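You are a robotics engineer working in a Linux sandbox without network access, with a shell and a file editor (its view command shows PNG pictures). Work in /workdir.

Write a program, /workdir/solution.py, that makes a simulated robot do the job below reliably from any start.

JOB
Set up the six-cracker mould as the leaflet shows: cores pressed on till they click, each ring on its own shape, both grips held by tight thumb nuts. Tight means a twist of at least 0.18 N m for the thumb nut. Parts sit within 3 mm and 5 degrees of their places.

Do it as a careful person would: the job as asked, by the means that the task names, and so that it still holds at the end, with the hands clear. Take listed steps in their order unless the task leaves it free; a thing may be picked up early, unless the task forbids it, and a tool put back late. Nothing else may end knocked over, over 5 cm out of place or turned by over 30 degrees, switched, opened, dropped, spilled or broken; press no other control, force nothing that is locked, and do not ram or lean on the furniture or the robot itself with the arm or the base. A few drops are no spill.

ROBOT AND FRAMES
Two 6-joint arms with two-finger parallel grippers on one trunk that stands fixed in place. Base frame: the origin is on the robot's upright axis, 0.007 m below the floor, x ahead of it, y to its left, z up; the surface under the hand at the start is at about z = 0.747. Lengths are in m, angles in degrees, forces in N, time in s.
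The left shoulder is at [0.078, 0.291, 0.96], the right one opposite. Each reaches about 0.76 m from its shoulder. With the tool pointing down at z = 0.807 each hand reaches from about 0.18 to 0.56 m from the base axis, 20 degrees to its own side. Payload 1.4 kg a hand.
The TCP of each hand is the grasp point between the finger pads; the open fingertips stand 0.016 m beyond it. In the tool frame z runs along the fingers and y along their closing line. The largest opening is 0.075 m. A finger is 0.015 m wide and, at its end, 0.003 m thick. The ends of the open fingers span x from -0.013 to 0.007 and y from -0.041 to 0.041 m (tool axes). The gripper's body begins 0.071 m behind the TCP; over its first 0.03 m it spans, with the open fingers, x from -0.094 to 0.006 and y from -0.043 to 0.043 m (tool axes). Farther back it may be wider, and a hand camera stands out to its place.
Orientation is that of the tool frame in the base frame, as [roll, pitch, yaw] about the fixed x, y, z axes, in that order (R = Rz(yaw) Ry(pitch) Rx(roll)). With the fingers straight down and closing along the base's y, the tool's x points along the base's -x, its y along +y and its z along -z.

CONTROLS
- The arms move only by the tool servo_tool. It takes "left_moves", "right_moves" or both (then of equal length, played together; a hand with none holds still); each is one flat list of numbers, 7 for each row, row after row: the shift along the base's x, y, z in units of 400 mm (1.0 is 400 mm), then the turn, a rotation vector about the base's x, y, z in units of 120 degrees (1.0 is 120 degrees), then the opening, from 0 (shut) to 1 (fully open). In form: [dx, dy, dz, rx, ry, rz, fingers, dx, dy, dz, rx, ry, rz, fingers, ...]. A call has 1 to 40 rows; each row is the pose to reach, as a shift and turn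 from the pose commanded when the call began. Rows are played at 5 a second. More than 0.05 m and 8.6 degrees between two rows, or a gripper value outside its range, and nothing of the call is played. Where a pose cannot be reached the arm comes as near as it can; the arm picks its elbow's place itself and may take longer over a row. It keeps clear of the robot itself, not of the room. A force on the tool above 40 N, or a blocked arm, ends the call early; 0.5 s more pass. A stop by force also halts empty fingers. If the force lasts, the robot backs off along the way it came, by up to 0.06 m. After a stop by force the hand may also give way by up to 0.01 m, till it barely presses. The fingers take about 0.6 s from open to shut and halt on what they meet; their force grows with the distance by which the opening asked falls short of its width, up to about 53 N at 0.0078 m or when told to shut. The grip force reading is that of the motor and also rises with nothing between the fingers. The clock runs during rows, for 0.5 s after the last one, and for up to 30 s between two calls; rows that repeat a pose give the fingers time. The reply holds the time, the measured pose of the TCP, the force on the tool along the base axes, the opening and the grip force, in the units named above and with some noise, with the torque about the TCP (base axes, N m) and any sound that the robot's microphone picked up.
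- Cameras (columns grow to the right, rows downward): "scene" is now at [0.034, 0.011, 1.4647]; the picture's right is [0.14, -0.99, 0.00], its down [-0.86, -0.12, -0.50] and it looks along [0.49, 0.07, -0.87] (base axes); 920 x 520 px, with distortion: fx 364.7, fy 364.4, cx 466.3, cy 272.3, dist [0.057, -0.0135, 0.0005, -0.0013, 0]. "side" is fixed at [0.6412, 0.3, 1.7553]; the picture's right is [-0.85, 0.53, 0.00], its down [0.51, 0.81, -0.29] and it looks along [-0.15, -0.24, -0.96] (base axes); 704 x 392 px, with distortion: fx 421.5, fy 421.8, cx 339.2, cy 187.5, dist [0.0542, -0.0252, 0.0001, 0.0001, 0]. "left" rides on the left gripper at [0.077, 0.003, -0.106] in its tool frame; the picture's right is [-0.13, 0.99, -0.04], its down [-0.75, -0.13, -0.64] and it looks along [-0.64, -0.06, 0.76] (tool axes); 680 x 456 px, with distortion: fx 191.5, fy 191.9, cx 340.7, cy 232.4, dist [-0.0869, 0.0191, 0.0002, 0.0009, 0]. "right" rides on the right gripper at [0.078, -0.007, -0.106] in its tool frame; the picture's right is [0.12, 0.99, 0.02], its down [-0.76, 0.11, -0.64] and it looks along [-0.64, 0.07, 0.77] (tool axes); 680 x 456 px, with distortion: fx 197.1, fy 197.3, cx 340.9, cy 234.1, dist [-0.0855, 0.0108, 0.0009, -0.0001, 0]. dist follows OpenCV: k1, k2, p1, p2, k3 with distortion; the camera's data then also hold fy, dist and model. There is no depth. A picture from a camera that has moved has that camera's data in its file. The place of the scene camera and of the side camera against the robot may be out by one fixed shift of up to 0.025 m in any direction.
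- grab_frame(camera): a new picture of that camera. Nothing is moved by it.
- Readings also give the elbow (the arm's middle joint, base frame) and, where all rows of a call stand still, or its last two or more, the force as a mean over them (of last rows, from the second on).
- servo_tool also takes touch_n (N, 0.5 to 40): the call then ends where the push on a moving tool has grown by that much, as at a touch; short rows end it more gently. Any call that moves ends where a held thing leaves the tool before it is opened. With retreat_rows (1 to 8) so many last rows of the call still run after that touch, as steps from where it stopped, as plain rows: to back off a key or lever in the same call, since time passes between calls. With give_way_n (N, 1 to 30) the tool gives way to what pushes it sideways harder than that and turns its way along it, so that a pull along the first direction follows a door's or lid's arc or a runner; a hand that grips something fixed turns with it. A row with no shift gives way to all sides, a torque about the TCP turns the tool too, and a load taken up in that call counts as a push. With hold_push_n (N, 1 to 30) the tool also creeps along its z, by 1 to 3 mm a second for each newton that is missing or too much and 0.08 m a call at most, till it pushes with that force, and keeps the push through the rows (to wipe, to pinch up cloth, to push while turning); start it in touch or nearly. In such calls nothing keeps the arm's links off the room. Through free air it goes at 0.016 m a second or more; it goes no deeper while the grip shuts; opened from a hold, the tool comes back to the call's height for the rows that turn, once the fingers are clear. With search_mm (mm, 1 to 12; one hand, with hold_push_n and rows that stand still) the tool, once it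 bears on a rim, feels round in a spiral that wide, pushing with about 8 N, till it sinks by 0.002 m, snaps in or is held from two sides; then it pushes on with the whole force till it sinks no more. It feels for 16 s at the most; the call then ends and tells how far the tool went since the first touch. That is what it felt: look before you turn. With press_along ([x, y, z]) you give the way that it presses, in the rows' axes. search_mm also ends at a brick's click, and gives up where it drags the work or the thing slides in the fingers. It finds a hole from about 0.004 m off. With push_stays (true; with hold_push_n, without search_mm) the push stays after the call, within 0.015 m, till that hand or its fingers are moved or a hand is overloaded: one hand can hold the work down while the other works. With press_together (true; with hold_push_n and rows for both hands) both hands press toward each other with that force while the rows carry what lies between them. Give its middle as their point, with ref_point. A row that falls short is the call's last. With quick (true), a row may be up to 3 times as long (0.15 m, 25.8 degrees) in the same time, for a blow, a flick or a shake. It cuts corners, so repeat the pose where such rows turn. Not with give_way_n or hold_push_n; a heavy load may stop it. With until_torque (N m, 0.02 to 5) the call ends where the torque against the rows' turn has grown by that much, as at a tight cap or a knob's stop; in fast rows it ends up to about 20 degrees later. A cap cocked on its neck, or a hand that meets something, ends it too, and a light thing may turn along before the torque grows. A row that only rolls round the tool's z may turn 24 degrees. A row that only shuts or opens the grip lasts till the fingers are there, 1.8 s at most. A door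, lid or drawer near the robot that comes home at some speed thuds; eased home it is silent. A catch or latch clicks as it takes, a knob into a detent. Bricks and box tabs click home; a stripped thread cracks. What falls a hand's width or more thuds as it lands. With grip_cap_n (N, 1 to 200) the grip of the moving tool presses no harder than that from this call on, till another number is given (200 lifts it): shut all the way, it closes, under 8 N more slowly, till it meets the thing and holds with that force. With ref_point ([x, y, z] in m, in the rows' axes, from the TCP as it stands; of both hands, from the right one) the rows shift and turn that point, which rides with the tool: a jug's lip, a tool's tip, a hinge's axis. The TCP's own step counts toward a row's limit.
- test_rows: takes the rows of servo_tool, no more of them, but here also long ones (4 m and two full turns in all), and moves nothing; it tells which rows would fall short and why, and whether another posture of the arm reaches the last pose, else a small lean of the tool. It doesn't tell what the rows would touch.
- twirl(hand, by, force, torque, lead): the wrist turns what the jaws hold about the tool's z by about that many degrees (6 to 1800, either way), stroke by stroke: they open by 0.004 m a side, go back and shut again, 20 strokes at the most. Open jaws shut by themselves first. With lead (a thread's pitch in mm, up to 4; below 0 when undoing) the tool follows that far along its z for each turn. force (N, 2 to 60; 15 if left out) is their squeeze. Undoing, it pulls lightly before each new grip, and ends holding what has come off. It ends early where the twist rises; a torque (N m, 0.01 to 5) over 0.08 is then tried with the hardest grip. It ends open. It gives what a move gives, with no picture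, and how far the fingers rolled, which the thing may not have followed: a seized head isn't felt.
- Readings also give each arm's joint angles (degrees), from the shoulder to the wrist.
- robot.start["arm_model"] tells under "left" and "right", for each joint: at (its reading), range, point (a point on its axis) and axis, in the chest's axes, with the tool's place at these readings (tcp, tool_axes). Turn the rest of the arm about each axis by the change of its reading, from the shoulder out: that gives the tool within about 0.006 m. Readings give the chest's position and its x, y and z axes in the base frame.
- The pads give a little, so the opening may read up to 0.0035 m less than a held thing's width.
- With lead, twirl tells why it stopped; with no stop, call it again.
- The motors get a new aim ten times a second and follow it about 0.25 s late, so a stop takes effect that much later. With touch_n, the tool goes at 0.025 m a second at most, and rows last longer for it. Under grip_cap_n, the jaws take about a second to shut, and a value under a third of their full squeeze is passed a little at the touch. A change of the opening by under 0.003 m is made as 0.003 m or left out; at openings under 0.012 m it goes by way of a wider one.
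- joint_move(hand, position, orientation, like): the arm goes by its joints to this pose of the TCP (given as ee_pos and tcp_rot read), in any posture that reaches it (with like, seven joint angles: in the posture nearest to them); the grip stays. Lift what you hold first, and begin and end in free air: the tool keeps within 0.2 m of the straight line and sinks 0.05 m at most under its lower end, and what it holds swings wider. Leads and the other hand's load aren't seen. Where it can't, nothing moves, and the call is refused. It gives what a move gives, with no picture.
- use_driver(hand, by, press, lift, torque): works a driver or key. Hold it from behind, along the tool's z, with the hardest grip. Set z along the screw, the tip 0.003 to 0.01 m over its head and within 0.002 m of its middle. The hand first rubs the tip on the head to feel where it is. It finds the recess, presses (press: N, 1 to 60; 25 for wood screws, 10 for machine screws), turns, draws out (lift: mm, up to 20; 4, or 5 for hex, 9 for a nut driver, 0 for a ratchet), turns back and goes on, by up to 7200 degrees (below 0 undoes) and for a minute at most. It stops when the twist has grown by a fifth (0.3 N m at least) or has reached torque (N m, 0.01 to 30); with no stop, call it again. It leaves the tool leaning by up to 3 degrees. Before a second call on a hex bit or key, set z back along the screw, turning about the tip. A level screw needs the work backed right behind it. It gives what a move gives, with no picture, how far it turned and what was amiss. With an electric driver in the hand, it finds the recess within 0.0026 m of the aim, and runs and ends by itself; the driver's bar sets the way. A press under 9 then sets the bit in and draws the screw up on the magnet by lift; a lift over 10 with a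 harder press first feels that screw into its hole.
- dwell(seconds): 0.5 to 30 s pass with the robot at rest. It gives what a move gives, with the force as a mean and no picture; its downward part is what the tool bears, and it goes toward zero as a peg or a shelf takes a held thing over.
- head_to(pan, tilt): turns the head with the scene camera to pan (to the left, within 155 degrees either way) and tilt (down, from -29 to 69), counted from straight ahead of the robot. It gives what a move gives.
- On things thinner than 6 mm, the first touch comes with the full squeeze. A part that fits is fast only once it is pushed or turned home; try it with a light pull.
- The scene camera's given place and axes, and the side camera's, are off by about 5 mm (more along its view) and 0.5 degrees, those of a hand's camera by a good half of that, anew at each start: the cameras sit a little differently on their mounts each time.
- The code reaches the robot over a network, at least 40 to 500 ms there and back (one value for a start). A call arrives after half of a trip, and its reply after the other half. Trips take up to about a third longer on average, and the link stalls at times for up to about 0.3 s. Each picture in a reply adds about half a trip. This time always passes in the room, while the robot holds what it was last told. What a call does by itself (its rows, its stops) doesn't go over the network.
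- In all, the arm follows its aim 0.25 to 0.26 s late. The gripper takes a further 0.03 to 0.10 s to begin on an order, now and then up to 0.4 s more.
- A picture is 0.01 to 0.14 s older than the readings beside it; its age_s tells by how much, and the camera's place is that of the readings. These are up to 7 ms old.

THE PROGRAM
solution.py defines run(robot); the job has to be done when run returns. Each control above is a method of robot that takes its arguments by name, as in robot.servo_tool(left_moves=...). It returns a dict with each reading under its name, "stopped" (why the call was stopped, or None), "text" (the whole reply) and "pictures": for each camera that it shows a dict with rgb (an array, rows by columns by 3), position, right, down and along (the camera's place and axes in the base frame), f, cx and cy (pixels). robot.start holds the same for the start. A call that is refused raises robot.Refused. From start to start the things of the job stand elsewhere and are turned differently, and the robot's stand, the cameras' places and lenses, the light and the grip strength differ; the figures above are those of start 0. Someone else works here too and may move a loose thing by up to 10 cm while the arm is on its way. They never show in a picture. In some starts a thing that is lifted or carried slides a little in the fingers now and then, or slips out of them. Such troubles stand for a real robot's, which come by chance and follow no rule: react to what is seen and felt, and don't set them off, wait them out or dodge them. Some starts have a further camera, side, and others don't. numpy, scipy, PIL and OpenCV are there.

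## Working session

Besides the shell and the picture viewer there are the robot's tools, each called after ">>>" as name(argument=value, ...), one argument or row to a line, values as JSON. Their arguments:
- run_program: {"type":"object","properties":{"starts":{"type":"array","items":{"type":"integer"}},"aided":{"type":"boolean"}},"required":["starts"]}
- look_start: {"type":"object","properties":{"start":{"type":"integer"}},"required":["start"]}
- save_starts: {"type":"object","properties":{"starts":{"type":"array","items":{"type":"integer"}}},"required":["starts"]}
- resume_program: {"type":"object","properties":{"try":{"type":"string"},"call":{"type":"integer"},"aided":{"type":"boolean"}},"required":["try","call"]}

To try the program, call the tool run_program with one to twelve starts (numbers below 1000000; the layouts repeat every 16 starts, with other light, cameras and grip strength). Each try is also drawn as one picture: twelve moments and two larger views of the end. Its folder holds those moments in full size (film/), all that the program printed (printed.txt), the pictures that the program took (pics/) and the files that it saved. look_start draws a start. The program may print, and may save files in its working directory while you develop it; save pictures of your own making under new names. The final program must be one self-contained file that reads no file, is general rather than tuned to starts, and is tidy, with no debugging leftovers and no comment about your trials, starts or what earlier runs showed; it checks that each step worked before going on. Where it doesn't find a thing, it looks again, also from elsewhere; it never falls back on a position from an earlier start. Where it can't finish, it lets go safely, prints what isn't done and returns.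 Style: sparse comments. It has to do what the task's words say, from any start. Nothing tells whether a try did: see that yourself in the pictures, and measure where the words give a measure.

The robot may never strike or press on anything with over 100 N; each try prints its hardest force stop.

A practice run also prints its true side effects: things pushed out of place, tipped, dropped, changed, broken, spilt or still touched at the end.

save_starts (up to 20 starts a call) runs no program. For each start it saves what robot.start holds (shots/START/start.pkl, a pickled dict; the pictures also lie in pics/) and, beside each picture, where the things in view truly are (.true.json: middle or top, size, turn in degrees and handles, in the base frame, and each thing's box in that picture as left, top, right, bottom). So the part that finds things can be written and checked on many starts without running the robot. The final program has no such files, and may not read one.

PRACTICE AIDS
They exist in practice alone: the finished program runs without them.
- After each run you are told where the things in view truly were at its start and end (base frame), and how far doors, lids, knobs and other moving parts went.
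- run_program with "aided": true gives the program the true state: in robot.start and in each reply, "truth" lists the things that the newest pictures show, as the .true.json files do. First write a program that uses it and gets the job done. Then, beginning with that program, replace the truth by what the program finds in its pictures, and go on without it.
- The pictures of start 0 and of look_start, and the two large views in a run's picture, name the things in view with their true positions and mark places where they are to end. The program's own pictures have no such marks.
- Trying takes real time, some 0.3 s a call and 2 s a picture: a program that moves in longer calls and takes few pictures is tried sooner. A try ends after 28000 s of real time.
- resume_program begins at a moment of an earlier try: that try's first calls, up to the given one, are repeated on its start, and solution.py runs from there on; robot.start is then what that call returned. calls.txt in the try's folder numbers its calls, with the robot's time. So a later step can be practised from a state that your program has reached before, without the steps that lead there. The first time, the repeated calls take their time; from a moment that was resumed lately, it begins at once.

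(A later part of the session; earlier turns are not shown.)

>>> run_program(
  starts=[112,113,114,116,118,119,120,121,122,123,124,126],
  aided=true,
)

```text
start 112: the program ran to its end; ended at 899 s after 479 calls; force stops 0; side effects: none; picture: runs/041_start112/film.png
truly, at the start (base frame, m): round ring middle [0.702, 0.274, 0.761], turned -53.0 degrees; six-sided ring middle [0.529, 0.263, 0.765], turned -44.0 degrees; square ring middle [0.452, 0.314, 0.765], turned -28.0 degrees; round ring middle [0.447, -0.223, 0.765], turned -37.0 degrees; six-sided ring middle [0.354, -0.178, 0.765], turned 37.0 degrees; square ring middle [0.57, -0.22, 0.765], turned -106.0 degrees; wooden grip middle [0.429, 0.158, 0.765], turned 63.0 degrees; wooden grip middle [0.37, -0.025, 0.765], turned 86.0 degrees; mould core middle [0.393, 0.211, 0.764], turned 46.0 degrees; mould core middle [0.292, 0.14, 0.755], turned -129.0 degrees; mould core middle [0.332, 0.107, 0.768], turned 144.0 degrees; mould core middle [0.322, 0.064, 0.764], turned 60.0 degrees; mould core middle [0.316, -0.01, 0.764], turned 74.0 degrees; mould core middle [0.319, -0.083, 0.764], turned -97.0 degrees; thumb nut middle [0.322, 0.266, 0.754], turned -180.0 degrees; thumb nut middle [0.277, -0.143, 0.763], turned 152.0 degrees
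truly, at the end (base frame, m): round ring middle [0.702, 0.274, 0.761], turned -53.0 degrees; six-sided ring middle [0.529, 0.263, 0.765], turned -44.0 degrees; square ring middle [0.452, 0.314, 0.765], turned -28.0 degrees; round ring middle [0.447, -0.223, 0.765], turned -37.0 degrees; six-sided ring middle [0.354, -0.178, 0.765], turned 37.0 degrees; square ring middle [0.57, -0.22, 0.765], turned -106.0 degrees; wooden grip middle [0.429, 0.158, 0.765], turned 63.0 degrees; wooden grip middle [0.37, -0.025, 0.765], turned 86.0 degrees; mould core middle [0.513, 0.11, 0.79], turned -168.0 degrees; mould core middle [0.588, 0.094, 0.79], turned 170.0 degrees; mould core middle [0.498, 0.037, 0.79], turned 153.0 degrees; mould core middle [0.482, -0.037, 0.79], turned 178.0 degrees; mould core middle [0.442, -0.161, 0.768], turned -39.0 degrees; mould core middle [0.443, -0.164, 0.793], turned 132.0 degrees; thumb nut middle [0.322, 0.266, 0.754], turned -180.0 degrees; thumb nut middle [0.278, -0.143, 0.763], turned 152.0 degrees
Trying again: a core is not where it was seen
Trying again: a core is not where it was seen
Trying again: a core is not where it was seen
Trying again: a core is not where it was seen
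Trying again: a core is not where it was seen
Trying again: a core is not where it was seen
Trying again: a core is not where it was seen
Trying again: a core is not where it was seen
Trying again: a core is not where it was seen
Trying again: a core is not where it was seen
Trying again: a core is not where it was seen
Trying again: a core is not where it was seen
Trying again: a core is not where it was seen
Trying again: a core is not where it was seen
Trying again: a core is not where it was seen
Trying again: a core is not where it was seen
iews, 0.008)
    ~~~~~~~~~~~^^^^^^^^^^^^^^^^^^^^
  File "solution.py", line 1756, in locate
    raise Trouble(f"a {part} is not where it was seen")
<run_path>.Trouble: a core is not where it was seen

start 113: the program ran to its end; ended at 1593 s after 874 calls; force stops 0; side effects: none; picture: runs/041_start113/film.png
truly, at the start (base frame, m): round ring middle [0.526, 0.242, 0.753], turned 144.0 degrees; six-sided ring middle [0.602, 0.247, 0.753], turned 103.0 degrees; square ring middle [0.754, -0.163, 0.753], turned -113.0 degrees; round ring middle [0.638, -0.179, 0.753], turned 85.0 degrees; six-sided ring middle [0.547, -0.166, 0.753], turned 167.0 degrees; square ring middle [0.727, 0.33, 0.753], turned -179.0 degrees; wooden grip middle [0.519, 0.128, 0.753], turned 96.0 degrees; wooden grip middle [0.513, -0.037, 0.753], turned -83.0 degrees; mould core middle [0.395, 0.223, 0.752], turned 2.0 degrees; mould core middle [0.412, 0.114, 0.752], turned -27.0 degrees; mould core middle [0.433, 0.028, 0.756], turned -123.0 degrees; mould core middle [0.436, -0.013, 0.752], turned 5.0 degrees; mould core middle [0.45, -0.063, 0.752], turned 12.0 degrees; mould core middle [0.478, -0.143, 0.752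], turned -82.0 degrees; thumb nut middle [0.427, 0.263, 0.75], turned -147.0 degrees; thumb nut middle [0.519, -0.226, 0.75], turned -138.0 degrees
truly, at the end (base frame, m): round ring middle [0.594, 0.119, 0.768], turned 148.0 degrees; six-sided ring middle [0.678, 0.053, 0.768], turned 157.0 degrees; square ring middle [0.61, -0.031, 0.768], turned -84.0 degrees; round ring middle [0.687, -0.022, 0.768], turned 97.0 degrees; six-sided ring middle [0.602, 0.044, 0.768], turned -144.0 degrees; square ring middle [0.67, 0.128, 0.768], turned -174.0 degrees; wooden grip middle [0.624, 0.189, 0.768], turned -174.0 degrees; wooden grip middle [0.657, -0.092, 0.768], turned -174.0 degrees; mould core middle [0.594, 0.119, 0.778], turned 94.0 degrees; mould core middle [0.61, -0.031, 0.778], turned -169.0 degrees; mould core middle [0.671, 0.128, 0.778], turned -99.0 degrees; mould core middle [0.679, 0.053, 0.778], turned 151.0 degrees; mould core middle [0.602, 0.044, 0.778], turned 111.0 degrees; mould core middle [0.687, -0.022, 0.778], turned 103.0 degrees; thumb nut middle [0.625, 0.189, 0.785], turned 128.0 degrees; thumb nut middle [0.656, -0.092, 0.785], turned 146.0 degrees

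start 114: the program ran to its end; ended at 1524 s after 830 calls; force stops 0; side effects: none; picture: runs/041_start114/film.png
truly, at the start (base frame, m): round ring middle [0.391, 0.653, 0.756], turned 146.0 degrees; six-sided ring middle [0.308, 0.602, 0.756], turned 85.0 degrees; square ring middle [0.206, 0.571, 0.756], turned 160.0 degrees; round ring middle [0.611, 0.198, 0.756], turned -159.0 degrees; six-sided ring middle [0.503, 0.168, 0.756], turned -169.0 degrees; square ring middle [0.69, 0.289, 0.756], turned -59.0 degrees; wooden grip middle [0.324, 0.396, 0.756], turned 127.0 degrees; wooden grip middle [0.412, 0.259, 0.756], turned 133.0 degrees; mould core middle [0.204, 0.385, 0.755], turned -61.0 degrees; mould core middle [0.247, 0.347, 0.755], turned 6.0 degrees; mould core middle [0.306, 0.316, 0.755], turned 67.0 degrees; mould core middle [0.312, 0.291, 0.759], turned -175.0 degrees; mould core middle [0.338, 0.25, 0.755], turned 17.0 degrees; mould core middle [0.369, 0.208, 0.755], turned 121.0 degrees; thumb nut middle [0.167, 0.471, 0.753], turned 28.0 degrees; thumb nut middle [0.463, 0.092, 0.753], turned -82.0 degrees
truly, at the end (base frame, m): round ring middle [0.394, 0.469, 0.773], turned 122.0 degrees; six-sided ring middle [0.444, 0.405, 0.773], turned 68.0 degrees; square ring middle [0.461, 0.521, 0.773], turned -142.0 degrees; round ring middle [0.561, 0.392, 0.773], turned -145.0 degrees; six-sided ring middle [0.511, 0.457, 0.773], turned -112.0 degrees; square ring middle [0.495, 0.34, 0.773], turned -52.0 degrees; wooden grip middle [0.383, 0.552, 0.773], turned -143.0 degrees; wooden grip middle [0.571, 0.31, 0.773], turned -142.0 degrees; mould core middle [0.511, 0.457, 0.783], turned 59.0 degrees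; mould core middle [0.394, 0.47, 0.783], turned -101.0 degrees; mould core middle [0.461, 0.522, 0.783], turned 68.0 degrees; mould core middle [0.562, 0.392, 0.783], turned -161.0 degrees; mould core middle [0.495, 0.34, 0.783], turned -127.0 degrees; mould core middle [0.445, 0.405, 0.783], turned -73.0 degrees; thumb nut middle [0.384, 0.552, 0.791], turned 6.0 degrees; thumb nut middle [0.572, 0.31, 0.791], turned 3.0 degrees
Trying again: a core is not where it was seen
Trying again: a nut is not where it was seen
Trying again: no part for the left nut can be had

start 116: the program ran to its end; ended at 814 s after 515 calls; force stops 0; side effects: none; picture: runs/041_start116/film.png
truly, at the start (base frame, m): round ring middle [0.467, 0.3, 0.767], turned -84.0 degrees; six-sided ring middle [0.548, 0.281, 0.767], turned -96.0 degrees; square ring middle [0.615, 0.247, 0.767], turned 77.0 degrees; round ring middle [0.439, -0.221, 0.764], turned -111.0 degrees; six-sided ring middle [0.381, -0.138, 0.767], turned -138.0 degrees; square ring middle [0.589, -0.201, 0.765], turned -151.0 degrees; wooden grip middle [0.405, 0.166, 0.767], turned 43.0 degrees; wooden grip middle [0.387, -0.026, 0.767], turned -105.0 degrees; mould core middle [0.347, 0.277, 0.765], turned -12.0 degrees; mould core middle [0.29, 0.192, 0.756], turned 122.0 degrees; mould core middle [0.347, 0.109, 0.765], turned 48.0 degrees; mould core middle [0.341, 0.061, 0.765], turned 150.0 degrees; mould core middle [0.331, 0.036, 0.77], turned -178.0 degrees; mould core middle [0.323, -0.055, 0.765], turned 61.0 degrees; thumb nut middle [0.39, 0.327, 0.764], turned -62.0 degrees; thumb nut middle [0.283, -0.089, 0.764], turned -142.0 degrees
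truly, at the end (base frame, m): round ring middle [0.467, 0.3, 0.767], turned -84.0 degrees; six-sided ring middle [0.548, 0.281, 0.767], turned -96.0 degrees; square ring middle [0.615, 0.247, 0.767], turned 77.0 degrees; round ring middle [0.439, -0.221, 0.764], turned -112.0 degrees; six-sided ring middle [0.381, -0.138, 0.767], turned -138.0 degrees; square ring middle [0.589, -0.201, 0.765], turned -151.0 degrees; wooden grip middle [0.405, 0.166, 0.767], turned 43.0 degrees; wooden grip middle [0.387, -0.026, 0.767], turned -105.0 degrees; mould core middle [0.51, 0.137, 0.792], turned 80.0 degrees; mould core middle [0.495, 0.062, 0.792], turned -146.0 degrees; mould core middle [0.588, 0.122, 0.792], turned 87.0 degrees; mould core middle [0.573, 0.046, 0.792], turned 151.0 degrees; mould core middle [0.57, 0.049, 0.814], turned -132.0 degrees; mould core middle [0.48, -0.014, 0.792], turned 110.0 degrees; thumb nut middle [0.39, 0.327, 0.764], turned -62.0 degrees; thumb nut middle [0.283, -0.089, 0.764], turned -142.0 degrees
Trying again: a core is not where it was seen
Trying again: a core is not where it was seen
Trying again: a core is not where it was seen
Trying again: a core is not where it was seen
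Trying again: a core is not where it was seen
Trying again: no part for the far right core can be had
Trying again: a core is not where it was seen
Trying again: a core is not where it was seen
Trying again: a place cannot be looked at
Trying again: a core is not where it was seen
Trying again: a core is not where it was seen
Trying again: a core is not where it was seen
Trying again: a place cannot be looked at
^^^^^^^^^^^^^^^^^^^^^^^^^^^^^^^^^^^^^^^^^^^^^^^^^^^^^^^^^^
  File "solution.py", line 1721, in look_at
    raise Trouble("a place cannot be looked at")
<run_path>.Trouble: a place cannot be looked at

start 118: the program ran to its end; ended at 1618 s after 823 calls; force stops 0; side effects: none; picture: runs/041_start118/film.png
truly, at the start (base frame, m): round ring middle [0.696, 0.31, 0.76], turned -23.0 degrees; six-sided ring middle [0.636, -0.218, 0.76], turned -76.0 degrees; square ring middle [0.463, 0.271, 0.76], turned -60.0 degrees; round ring middle [0.583, 0.294, 0.76], turned -171.0 degrees; six-sided ring middle [0.513, -0.242, 0.76], turned -154.0 degrees; square ring middle [0.721, -0.154, 0.76], turned -98.0 degrees; wooden grip middle [0.488, 0.125, 0.76], turned -113.0 degrees; wooden grip middle [0.502, -0.054, 0.76], turned 114.0 degrees; mould core middle [0.381, 0.198, 0.759], turned 108.0 degrees; mould core middle [0.385, 0.132, 0.759], turned 9.0 degrees; mould core middle [0.413, 0.08, 0.763], turned -142.0 degrees; mould core middle [0.428, -0.01, 0.763], turned 91.0 degrees; mould core middle [0.447, -0.06, 0.763], turned -136.0 degrees; mould core middle [0.446, -0.114, 0.763], turned 116.0 degrees; thumb nut middle [0.378, 0.283, 0.758], turned 103.0 degrees; thumb nut middle [0.442, -0.204, 0.758], turned 163.0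 degrees
truly, at the end (base frame, m): round ring middle [0.635, -0.027, 0.776], turned -71.0 degrees; six-sided ring middle [0.629, 0.047, 0.776], turned -85.0 degrees; square ring middle [0.623, 0.122, 0.776], turned -85.0 degrees; round ring middle [0.546, 0.116, 0.776], turned 157.0 degrees; six-sided ring middle [0.553, 0.04, 0.776], turned -86.0 degrees; square ring middle [0.558, -0.035, 0.776], turned -85.0 degrees; wooden grip middle [0.602, -0.096, 0.775], turned -175.0 degrees; wooden grip middle [0.578, 0.185, 0.775], turned -175.0 degrees; mould core middle [0.629, 0.047, 0.785], turned -110.0 degrees; mould core middle [0.546, 0.116, 0.785], turned -146.0 degrees; mould core middle [0.552, 0.041, 0.785], turned -130.0 degrees; mould core middle [0.636, -0.028, 0.785], turned 65.0 degrees; mould core middle [0.623, 0.122, 0.785], turned -129.0 degrees; mould core middle [0.559, -0.034, 0.785], turned 115.0 degrees; thumb nut middle [0.579, 0.184, 0.792], turned 54.0 degrees; thumb nut middle [0.603, -0.097, 0.792], turned 124.0 degrees
Trying again: stopped in row 6 (right hand): the held thing left the tool; the commanded pose is now the measured one

start 119: the program ran to its end; ended at 1520 s after 845 calls; force stops 0; side effects: none; picture: runs/041_start119/film.png
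truly, at the start (base frame, m): round ring middle [0.685, 0.311, 0.755], turned -26.0 degrees; six-sided ring middle [0.583, 0.3, 0.755], turned 72.0 degrees; square ring middle [0.588, -0.198, 0.755], turned -132.0 degrees; round ring middle [0.451, 0.269, 0.755], turned -106.0 degrees; six-sided ring middle [0.492, -0.261, 0.755], turned -145.0 degrees; square ring middle [0.746, -0.21, 0.755], turned 14.0 degrees; wooden grip middle [0.459, 0.098, 0.755], turned 102.0 degrees; wooden grip middle [0.489, -0.046, 0.755], turned 79.0 degrees; mould core middle [0.366, 0.205, 0.754], turned -39.0 degrees; mould core middle [0.425, 0.112, 0.754], turned 34.0 degrees; mould core middle [0.404, 0.038, 0.758], turned -7.0 degrees; mould core middle [0.424, -0.02, 0.758], turned 28.0 degrees; mould core middle [0.421, -0.077, 0.758], turned -166.0 degrees; mould core middle [0.421, -0.11, 0.758], turned -89.0 degrees; thumb nut middle [0.37, 0.286, 0.752], turned 60.0 degrees; thumb nut middle [0.436, -0.198, 0.752], turned 114.0 degrees
truly, at the end (base frame, m): round ring middle [0.654, -0.037, 0.771], turned -64.0 degrees; six-sided ring middle [0.646, 0.042, 0.771], turned 36.0 degrees; square ring middle [0.573, -0.044, 0.771], turned -174.0 degrees; round ring middle [0.557, 0.113, 0.771], turned -119.0 degrees; six-sided ring middle [0.566, 0.033, 0.771], turned -24.0 degrees; square ring middle [0.638, 0.12, 0.771], turned 96.0 degrees; wooden grip middle [0.591, 0.185, 0.771], turned -174.0 degrees; wooden grip middle [0.62, -0.109, 0.771], turned 5.0 degrees; mould core middle [0.646, 0.042, 0.781], turned 162.0 degrees; mould core middle [0.654, -0.037, 0.781], turned 94.0 degrees; mould core middle [0.558, 0.112, 0.781], turned 13.0 degrees; mould core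 middle [0.638, 0.12, 0.781], turned 50.0 degrees; mould core middle [0.573, -0.045, 0.781], turned -161.0 degrees; mould core middle [0.565, 0.034, 0.781], turned -49.0 degrees; thumb nut middle [0.591, 0.185, 0.788], turned 145.0 degrees; thumb nut middle [0.62, -0.109, 0.788], turned -160.0 degrees
Trying again: a core is not where it was seen

start 120: the program ran to its end; ended at 1827 s after 1003 calls; force stops 0; side effects: none; picture: runs/041_start120/film.png
truly, at the start (base frame, m): round ring middle [0.728, 0.065, 0.763], turned -46.0 degrees; six-sided ring middle [0.63, -0.36, 0.763], turned -85.0 degrees; square ring middle [0.581, 0.121, 0.763], turned 152.0 degrees; round ring middle [0.508, -0.363, 0.763], turned 65.0 degrees; six-sided ring middle [0.653, 0.072, 0.763], turned 95.0 degrees; square ring middle [0.694, -0.394, 0.763], turned 58.0 degrees; wooden grip middle [0.515, -0.062, 0.763], turned 98.0 degrees; wooden grip middle [0.514, -0.244, 0.763], turned 91.0 degrees; mould core middle [0.421, -0.003, 0.753], turned -99.0 degrees; mould core middle [0.405, -0.082, 0.753], turned 113.0 degrees; mould core middle [0.435, -0.131, 0.762], turned 28.0 degrees; mould core middle [0.478, -0.139, 0.766], turned 131.0 degrees; mould core middle [0.481, -0.26, 0.762], turned 22.0 degrees; mould core middle [0.45, -0.307, 0.762], turned 28.0 degrees; thumb nut middle [0.427, 0.056, 0.754], turned -147.0 degrees; thumb nut middle [0.44, -0.378, 0.761], turned -8.0 degrees
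truly, at the end (base frame, m): round ring middle [0.6, -0.068, 0.779], turned -78.0 degrees; six-sided ring middle [0.594, -0.144, 0.779], turned -95.0 degrees; square ring middle [0.677, -0.075, 0.778], turned 86.0 degrees; round ring middle [0.665, -0.226, 0.778], turned 87.0 degrees; six-sided ring middle [0.671, -0.15, 0.778], turned 25.0 degrees; square ring middle [0.587, -0.219, 0.779], turned 85.0 degrees; wooden grip middle [0.644, -0.006, 0.778], turned 176.0 degrees; wooden grip middle [0.62, -0.288, 0.778], turned -5.0 degrees; mould core middle [0.588, -0.219, 0.788], turned 59.0 degrees; mould core middle [0.6, -0.069, 0.788], turned -165.0 degrees; mould core middle [0.665, -0.226, 0.788], turned -130.0 degrees; mould core middle [0.594, -0.144, 0.788], turned 131.0 degrees; mould core middle [0.671, -0.15, 0.788], turned -147.0 degrees; mould core middle [0.678, -0.075, 0.788], turned -152.0 degrees; thumb nut middle [0.645, -0.006, 0.795], turned -93.0 degrees; thumb nut middle [0.621, -0.288, 0.795], turned 91.0 degrees
Trying again: a core is not where it was seen
Trying again: a nut slipped out of the fingers
Trying again: a core is not where it was seen

start 121: the program ran to its end; ended at 1608 s after 908 calls; force stops 0; side effects: none; picture: runs/041_start121/film.png
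truly, at the start (base frame, m): round ring middle [0.679, 0.222, 0.752], turned -143.0 degrees; six-sided ring middle [0.606, 0.209, 0.752], turned -127.0 degrees; square ring middle [0.487, 0.237, 0.752], turned 57.0 degrees; round ring middle [0.557, -0.271, 0.752], turned 48.0 degrees; six-sided ring middle [0.483, -0.234, 0.752], turned -98.0 degrees; square ring middle [0.677, -0.283, 0.752], turned 77.0 degrees; wooden grip middle [0.466, 0.083, 0.752], turned 97.0 degrees; wooden grip middle [0.465, -0.09, 0.752], turned 72.0 degrees; mould core middle [0.416, 0.155, 0.751], turned -12.0 degrees; mould core middle [0.369, 0.125, 0.751], turned 96.0 degrees; mould core middle [0.387, 0.025, 0.751], turned -17.0 degrees; mould core middle [0.389, -0.017, 0.755], turned 151.0 degrees; mould core middle [0.385, -0.093, 0.755], turned 63.0 degrees; mould core middle [0.391, -0.135, 0.751], turned -53.0 degrees; thumb nut middle [0.432, 0.254, 0.749], turned -15.0 degrees; thumb nut middle [0.397, -0.178, 0.749], turned -105.0 degrees
truly, at the end (base frame, m): round ring middle [0.569, 0.067, 0.769], turned -162.0 degrees; six-sided ring middle [0.651, -0.019, 0.769], turned -92.0 degrees; square ring middle [0.654, 0.064, 0.769], turned 88.0 degrees; round ring middle [0.648, -0.102, 0.769], turned 81.0 degrees; six-sided ring middle [0.566, -0.016, 0.769], turned -32.0 degrees; square ring middle [0.563, -0.099, 0.769], turned 88.0 degrees; wooden grip middle [0.615, 0.137, 0.769], turned 177.0 degrees; wooden grip middle [0.602, -0.172, 0.769], turned -2.0 degrees; mould core middle [0.655, 0.064, 0.779], turned -55.0 degrees; mould core middle [0.563, -0.098, 0.779], turned 135.0 degrees; mould core middle [0.567, -0.016, 0.779], turned 110.0 degrees;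 mould core middle [0.57, 0.067, 0.779], turned 162.0 degrees; mould core middle [0.648, -0.102, 0.779], turned 43.0 degrees; mould core middle [0.651, -0.019, 0.779], turned -176.0 degrees; thumb nut middle [0.615, 0.137, 0.787], turned 56.0 degrees; thumb nut middle [0.603, -0.172, 0.787], turned -35.0 degrees
Trying again: a core is not where it was seen

start 122: the program ran to its end; ended at 1735 s after 898 calls; force stops 0; side effects: none; picture: runs/041_start122/film.png
truly, at the start (base frame, m): round ring middle [0.771, 0.159, 0.762], turned -91.0 degrees; six-sided ring middle [0.624, 0.132, 0.762], turned 30.0 degrees; square ring middle [0.555, 0.154, 0.762], turned -88.0 degrees; round ring middle [0.601, -0.365, 0.762], turned -42.0 degrees; six-sided ring middle [0.48, -0.336, 0.762], turned 117.0 degrees; square ring middle [0.708, -0.341, 0.762], turned 100.0 degrees; wooden grip middle [0.51, 0.021, 0.762], turned -124.0 degrees; wooden grip middle [0.502, -0.17, 0.762], turned -129.0 degrees; mould core middle [0.437, 0.067, 0.761], turned 62.0 degrees; mould core middle [0.455, -0.003, 0.761], turned -17.0 degrees; mould core middle [0.435, -0.054, 0.761], turned -40.0 degrees; mould core middle [0.449, -0.097, 0.765], turned 160.0 degrees; mould core middle [0.458, -0.123, 0.761], turned -14.0 degrees; mould core middle [0.433, -0.182, 0.761], turned 26.0 degrees; thumb nut middle [0.435, 0.22, 0.76], turned 18.0 degrees; thumb nut middle [0.413, -0.242, 0.76], turned -17.0 degrees
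truly, at the end (base frame, m): round ring middle [0.601, -0.008, 0.778], turned -118.0 degrees; six-sided ring middle [0.669, -0.091, 0.778], turned -36.0 degrees; square ring middle [0.677, -0.016, 0.778], turned -96.0 degrees; round ring middle [0.661, -0.166, 0.778], turned -74.0 degrees; six-sided ring middle [0.592, -0.083, 0.778], turned -156.0 degrees; square ring middle [0.584, -0.158, 0.778], turned 84.0 degrees; wooden grip middle [0.646, 0.054, 0.778], turned -6.0 degrees; wooden grip middle [0.614, -0.227, 0.778], turned 173.0 degrees; mould core middle [0.601, -0.008, 0.787], turned -160.0 degrees; mould core middle [0.677, -0.016, 0.787], turned -122.0 degrees; mould core middle [0.669, -0.091, 0.787], turned -156.0 degrees; mould core middle [0.592, -0.082, 0.787], turned -157.0 degrees; mould core middle [0.661, -0.166, 0.787], turned 72.0 degrees; mould core middle [0.584, -0.157, 0.787], turned 125.0 degrees; thumb nut middle [0.646, 0.053, 0.794], turned -29.0 degrees; thumb nut middle [0.615, -0.227, 0.794], turned -104.0 degrees

start 123: the program ran to its end; ended at 1608 s after 858 calls; force stops 0; side effects: none; picture: runs/041_start123/film.png
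truly, at the start (base frame, m): round ring middle [0.67, 0.436, 0.758], turned 39.0 degrees; six-sided ring middle [0.553, 0.4, 0.761], turned 18.0 degrees; square ring middle [0.56, -0.07, 0.761], turned -64.0 degrees; round ring middle [0.462, 0.37, 0.761], turned 54.0 degrees; six-sided ring middle [0.656, -0.127, 0.761], turned 76.0 degrees; square ring middle [0.713, -0.043, 0.761], turned -109.0 degrees; wooden grip middle [0.485, 0.209, 0.761], turned 114.0 degrees; wooden grip middle [0.501, 0.045, 0.761], turned 107.0 degrees; mould core middle [0.412, 0.297, 0.76], turned -37.0 degrees; mould core middle [0.401, 0.176, 0.764], turned 92.0 degrees; mould core middle [0.42, 0.139, 0.764], turned -136.0 degrees; mould core middle [0.44, 0.082, 0.764], turned -105.0 degrees; mould core middle [0.459, 0.043, 0.76], turned -57.0 degrees; mould core middle [0.447, -0.014, 0.764], turned 179.0 degrees; thumb nut middle [0.375, 0.332, 0.759], turned 171.0 degrees; thumb nut middle [0.476, -0.131, 0.759], turned -161.0 degrees
truly, at the end (base frame, m): round ring middle [0.654, 0.077, 0.777], turned -34.0 degrees; six-sided ring middle [0.562, 0.132, 0.777], turned -16.0 degrees; square ring middle [0.58, 0.058, 0.777], turned -77.0 degrees; round ring middle [0.545, 0.204, 0.777], turned 26.0 degrees; six-sided ring middle [0.637, 0.149, 0.777], turned 164.0 degrees; square ring middle [0.619, 0.222, 0.777], turned 13.0 degrees; wooden grip middle [0.632, 0.004, 0.777], turned -166.0 degrees; wooden grip middle [0.567, 0.276, 0.777], turned -167.0 degrees; mould core middle [0.545, 0.204, 0.786], turned -30.0 degrees; mould core middle [0.58, 0.059, 0.786], turned 62.0 degrees; mould core middle [0.619, 0.222, 0.786], turned -121.0 degrees; mould core middle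 [0.562, 0.131, 0.786], turned -122.0 degrees; mould core middle [0.654, 0.077, 0.786], turned 150.0 degrees; mould core middle [0.637, 0.149, 0.786], turned -143.0 degrees; thumb nut middle [0.567, 0.276, 0.793], turned 156.0 degrees; thumb nut middle [0.632, 0.004, 0.793], turned -170.0 degrees
Trying again: the fingers did not close on a pink ring

start 124: the program ran to its end; ended at 1705 s after 893 calls; force stops 0; side effects: none; picture: runs/041_start124/film.png
truly, at the start (base frame, m): round ring middle [0.708, 0.083, 0.756], turned -98.0 degrees; six-sided ring middle [0.572, -0.369, 0.756], turned -144.0 degrees; square ring middle [0.569, 0.152, 0.756], turned 148.0 degrees; round ring middle [0.675, -0.392, 0.756], turned 128.0 degrees; six-sided ring middle [0.43, -0.356, 0.756], turned 10.0 degrees; square ring middle [0.614, 0.12, 0.756], turned -31.0 degrees; wooden grip middle [0.519, -0.021, 0.756], turned -83.0 degrees; wooden grip middle [0.469, -0.183, 0.756], turned 67.0 degrees; mould core middle [0.377, 0.045, 0.746], turned 152.0 degrees; mould core middle [0.379, -0.014, 0.746], turned 3.0 degrees; mould core middle [0.424, -0.066, 0.759], turned -28.0 degrees; mould core middle [0.417, -0.138, 0.759], turned -104.0 degrees; mould core middle [0.402, -0.166, 0.759], turned -141.0 degrees; mould core middle [0.396, -0.221, 0.755], turned 52.0 degrees; thumb nut middle [0.431, 0.139, 0.753], turned -105.0 degrees; thumb nut middle [0.39, -0.321, 0.753], turned 75.0 degrees
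truly, at the end (base frame, m): round ring middle [0.579, -0.046, 0.771], turned -128.0 degrees; six-sided ring middle [0.642, -0.131, 0.771], turned -159.0 degrees; square ring middle [0.654, -0.058, 0.771], turned 171.0 degrees; round ring middle [0.631, -0.204, 0.771], turned 158.0 degrees; six-sided ring middle [0.567, -0.119, 0.771], turned 81.0 degrees; square ring middle [0.556, -0.192, 0.771], turned -99.0 degrees; wooden grip middle [0.627, 0.012, 0.771], turned -9.0 degrees; wooden grip middle [0.583, -0.262, 0.771], turned -9.0 degrees; mould core middle [0.643, -0.131, 0.781], turned 85.0 degrees; mould core middle [0.654, -0.058, 0.781], turned 127.0 degrees; mould core middle [0.568, -0.119, 0.781], turned -51.0 degrees; mould core middle [0.631, -0.204, 0.781], turned -138.0 degrees; mould core middle [0.556, -0.192, 0.781], turned -175.0 degrees; mould core middle [0.579, -0.046, 0.781], turned 102.0 degrees; thumb nut middle [0.627, 0.012, 0.788], turned -28.0 degrees; thumb nut middle [0.583, -0.261, 0.788], turned 164.0 degrees

start 126: the program ran to its end; ended at 1818 s after 909 calls; force stops 0; side effects: none; picture: runs/041_start126/film.png
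truly, at the start (base frame, m): round ring middle [0.748, 0.341, 0.747], turned 97.0 degrees; six-sided ring middle [0.592, 0.313, 0.75], turned 22.0 degrees; square ring middle [0.506, 0.322, 0.75], turned 57.0 degrees; round ring middle [0.692, -0.182, 0.75], turned -96.0 degrees; six-sided ring middle [0.577, -0.132, 0.75], turned 57.0 degrees; square ring middle [0.789, -0.125, 0.75], turned -34.0 degrees; wooden grip middle [0.505, 0.184, 0.75], turned -86.0 degrees; wooden grip middle [0.539, -0.024, 0.75], turned 89.0 degrees; mould core middle [0.438, 0.188, 0.749], turned 38.0 degrees; mould core middle [0.382, 0.163, 0.741], turned -116.0 degrees; mould core middle [0.429, 0.096, 0.753], turned 24.0 degrees; mould core middle [0.437, 0.026, 0.753], turned 149.0 degrees; mould core middle [0.472, -0.031, 0.749], turned -18.0 degrees; mould core middle [0.468, -0.087, 0.753], turned 35.0 degrees; thumb nut middle [0.419, 0.363, 0.748], turned 128.0 degrees; thumb nut middle [0.497, -0.162, 0.748], turned -35.0 degrees
truly, at the end (base frame, m): round ring middle [0.589, 0.166, 0.767], turned 62.0 degrees; six-sided ring middle [0.599, 0.087, 0.767], turned -23.0 degrees; square ring middle [0.67, 0.175, 0.767], turned 97.0 degrees; round ring middle [0.69, 0.018, 0.767], turned -83.0 degrees; six-sided ring middle [0.679, 0.096, 0.767], turned 37.0 degrees; square ring middle [0.609, 0.008, 0.767], turned -83.0 degrees; wooden grip middle [0.622, 0.239, 0.767], turned 7.0 degrees; wooden grip middle [0.657, -0.056, 0.767], turned 7.0 degrees; mould core middle [0.68, 0.096, 0.777], turned 173.0 degrees; mould core middle [0.59, 0.165, 0.777], turned -164.0 degrees; mould core middle [0.599, 0.087, 0.777], turned 39.0 degrees; mould core middle [0.671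, 0.175, 0.777], turned -163.0 degrees; mould core middle [0.69, 0.018, 0.777], turned 117.0 degrees; mould core middle [0.609, 0.008, 0.777], turned 50.0 degrees; thumb nut middle [0.622, 0.239, 0.784], turned -126.0 degrees; thumb nut middle [0.657, -0.056, 0.784], turned 95.0 degrees
```

```bash
cd /workdir; ls runs | tail -20; wc -l dev/src/*.py
```

```text
040_start106
040_start109
040_start110
040_start111
040_start96
040_start97
040_start98
040_start99
041_start112
041_start113
041_start114
041_start116
041_start118
041_start119
041_start120
041_start121
041_start122
041_start123
041_start124
041_start126
   164 dev/src/a_geometry.py
   328 dev/src/b_vision.py
   208 dev/src/c_parts.py
   248 dev/src/d_arm.py
    79 dev/src/e_calib.py
   316 dev/src/f_bench.py
   237 dev/src/g_plan.py
   190 dev/src/h_cell.py
   348 dev/src/i_handling.py
   169 dev/src/j_job.py
  2287 total
```

```bash
cd /workdir; grep -h END runs/041_*/notes.txt | cut -c1-300; grep -H "twists" runs/041_*/notes.txt | cut -c1-220
```

```text
END calls 479 t 898.4 real 989 cpu 57 not done: ['far middle core', 'far right core', 'far left green ring', 'far middle pink ring', 'far right yellow ring', 'near left yellow ring', 'near middle pink ring', 'near right green ring', 'left grip', 'right grip', 'left nut', 'right nut']
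END calls 874 t 1592.9 real 2289 cpu 51 not done: []
END calls 830 t 1523.4 real 2193 cpu 70 not done: []
END calls 515 t 814.0 real 981 cpu 58 not done: ['far right core', 'far left green ring', 'far middle pink ring', 'far right yellow ring', 'near left yellow ring', 'near middle pink ring', 'near right green ring', 'left grip', 'right grip', 'left nut', 'right nut']
END calls 823 t 1617.5 real 2410 cpu 55 not done: []
END calls 845 t 1519.7 real 2218 cpu 58 not done: []
END calls 1003 t 1827.2 real 2534 cpu 70 not done: []
END calls 908 t 1607.7 real 2354 cpu 67 not done: []
END calls 898 t 1734.8 real 2425 cpu 59 not done: []
END calls 858 t 1607.9 real 2238 cpu 55 not done: []
END calls 893 t 1705.0 real 2492 cpu 58 not done: []
END calls 909 t 1817.2 real 2650 cpu 67 not done: []
runs/041_start113/notes.txt:  twists [0.   0.1  0.2  0.05 0.1  0.22 0.24 0.34] 0.08 []
runs/041_start113/notes.txt:  twists [0.   0.07 0.27 0.3 ] 0.06 []
runs/041_start114/notes.txt:  twists [0.   0.16 0.27 0.21 0.41] 0.08 []
runs/041_start114/notes.txt:  twists [0.   0.23 0.23 0.16 0.25 0.34] 0.08 []
runs/041_start118/notes.txt:  twists [0.   0.28 0.47] 0.08 []
runs/041_start118/notes.txt:  twists [0.   0.23 0.43] 0.06 []
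runs/041_start119/notes.txt:  twists [0.   0.22 0.4 ] 0.07 []
runs/041_start119/notes.txt:  twists [0.   0.07 0.15 0.29 0.27 0.34] 0.07 []
runs/041_start120/notes.txt:  twists [0.   0.07 0.11 0.17 0.31 0.39] 0.06 []
runs/041_start120/notes.txt:  twists [0.   0.09 0.04 0.13 0.29 0.37] 0.06 []
runs/041_start121/notes.txt:  twists [0.   0.24 0.35] 0.06 []
runs/041_start121/notes.txt:  twists [ 0.   -0.01  0.   -0.03 -0.01  0.    0.  ] 0.08 []
runs/041_start121/notes.txt:  twists [0.   0.31 0.43] 0.06 []
runs/041_start122/notes.txt:  twists [0.   0.18 0.3  0.43] 0.07 []
runs/041_start122/notes.txt:  twists [0.   0.21 0.09 0.11 0.18 0.38 0.44] 0.06 []
runs/041_start123/notes.txt:  twists [ 0.    0.01 -0.02 -0.05 -0.02  0.01  0.01] 0.08 []
runs/041_start123/notes.txt:  twists [0.   0.24 0.38] 0.08 []
runs/041_start123/notes.txt:  twists [0.   0.21 0.45] 0.08 []
runs/041_start124/notes.txt:  twists [0.   0.23 0.43] 0.07 []
runs/041_start124/notes.txt:  twists [0.   0.02 0.17 0.17 0.21 0.23 0.35] 0.06 []
runs/041_start126/notes.txt:  twists [ 0.    0.02  0.02  0.    0.03 -0.03 -0.02] 0.06 []
runs/041_start126/notes.txt:  twists [0.   0.1  0.17 0.35 0.41] 0.07 []
runs/041_start126/notes.txt:  twists [0.   0.31 0.42] 0.06 []
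```

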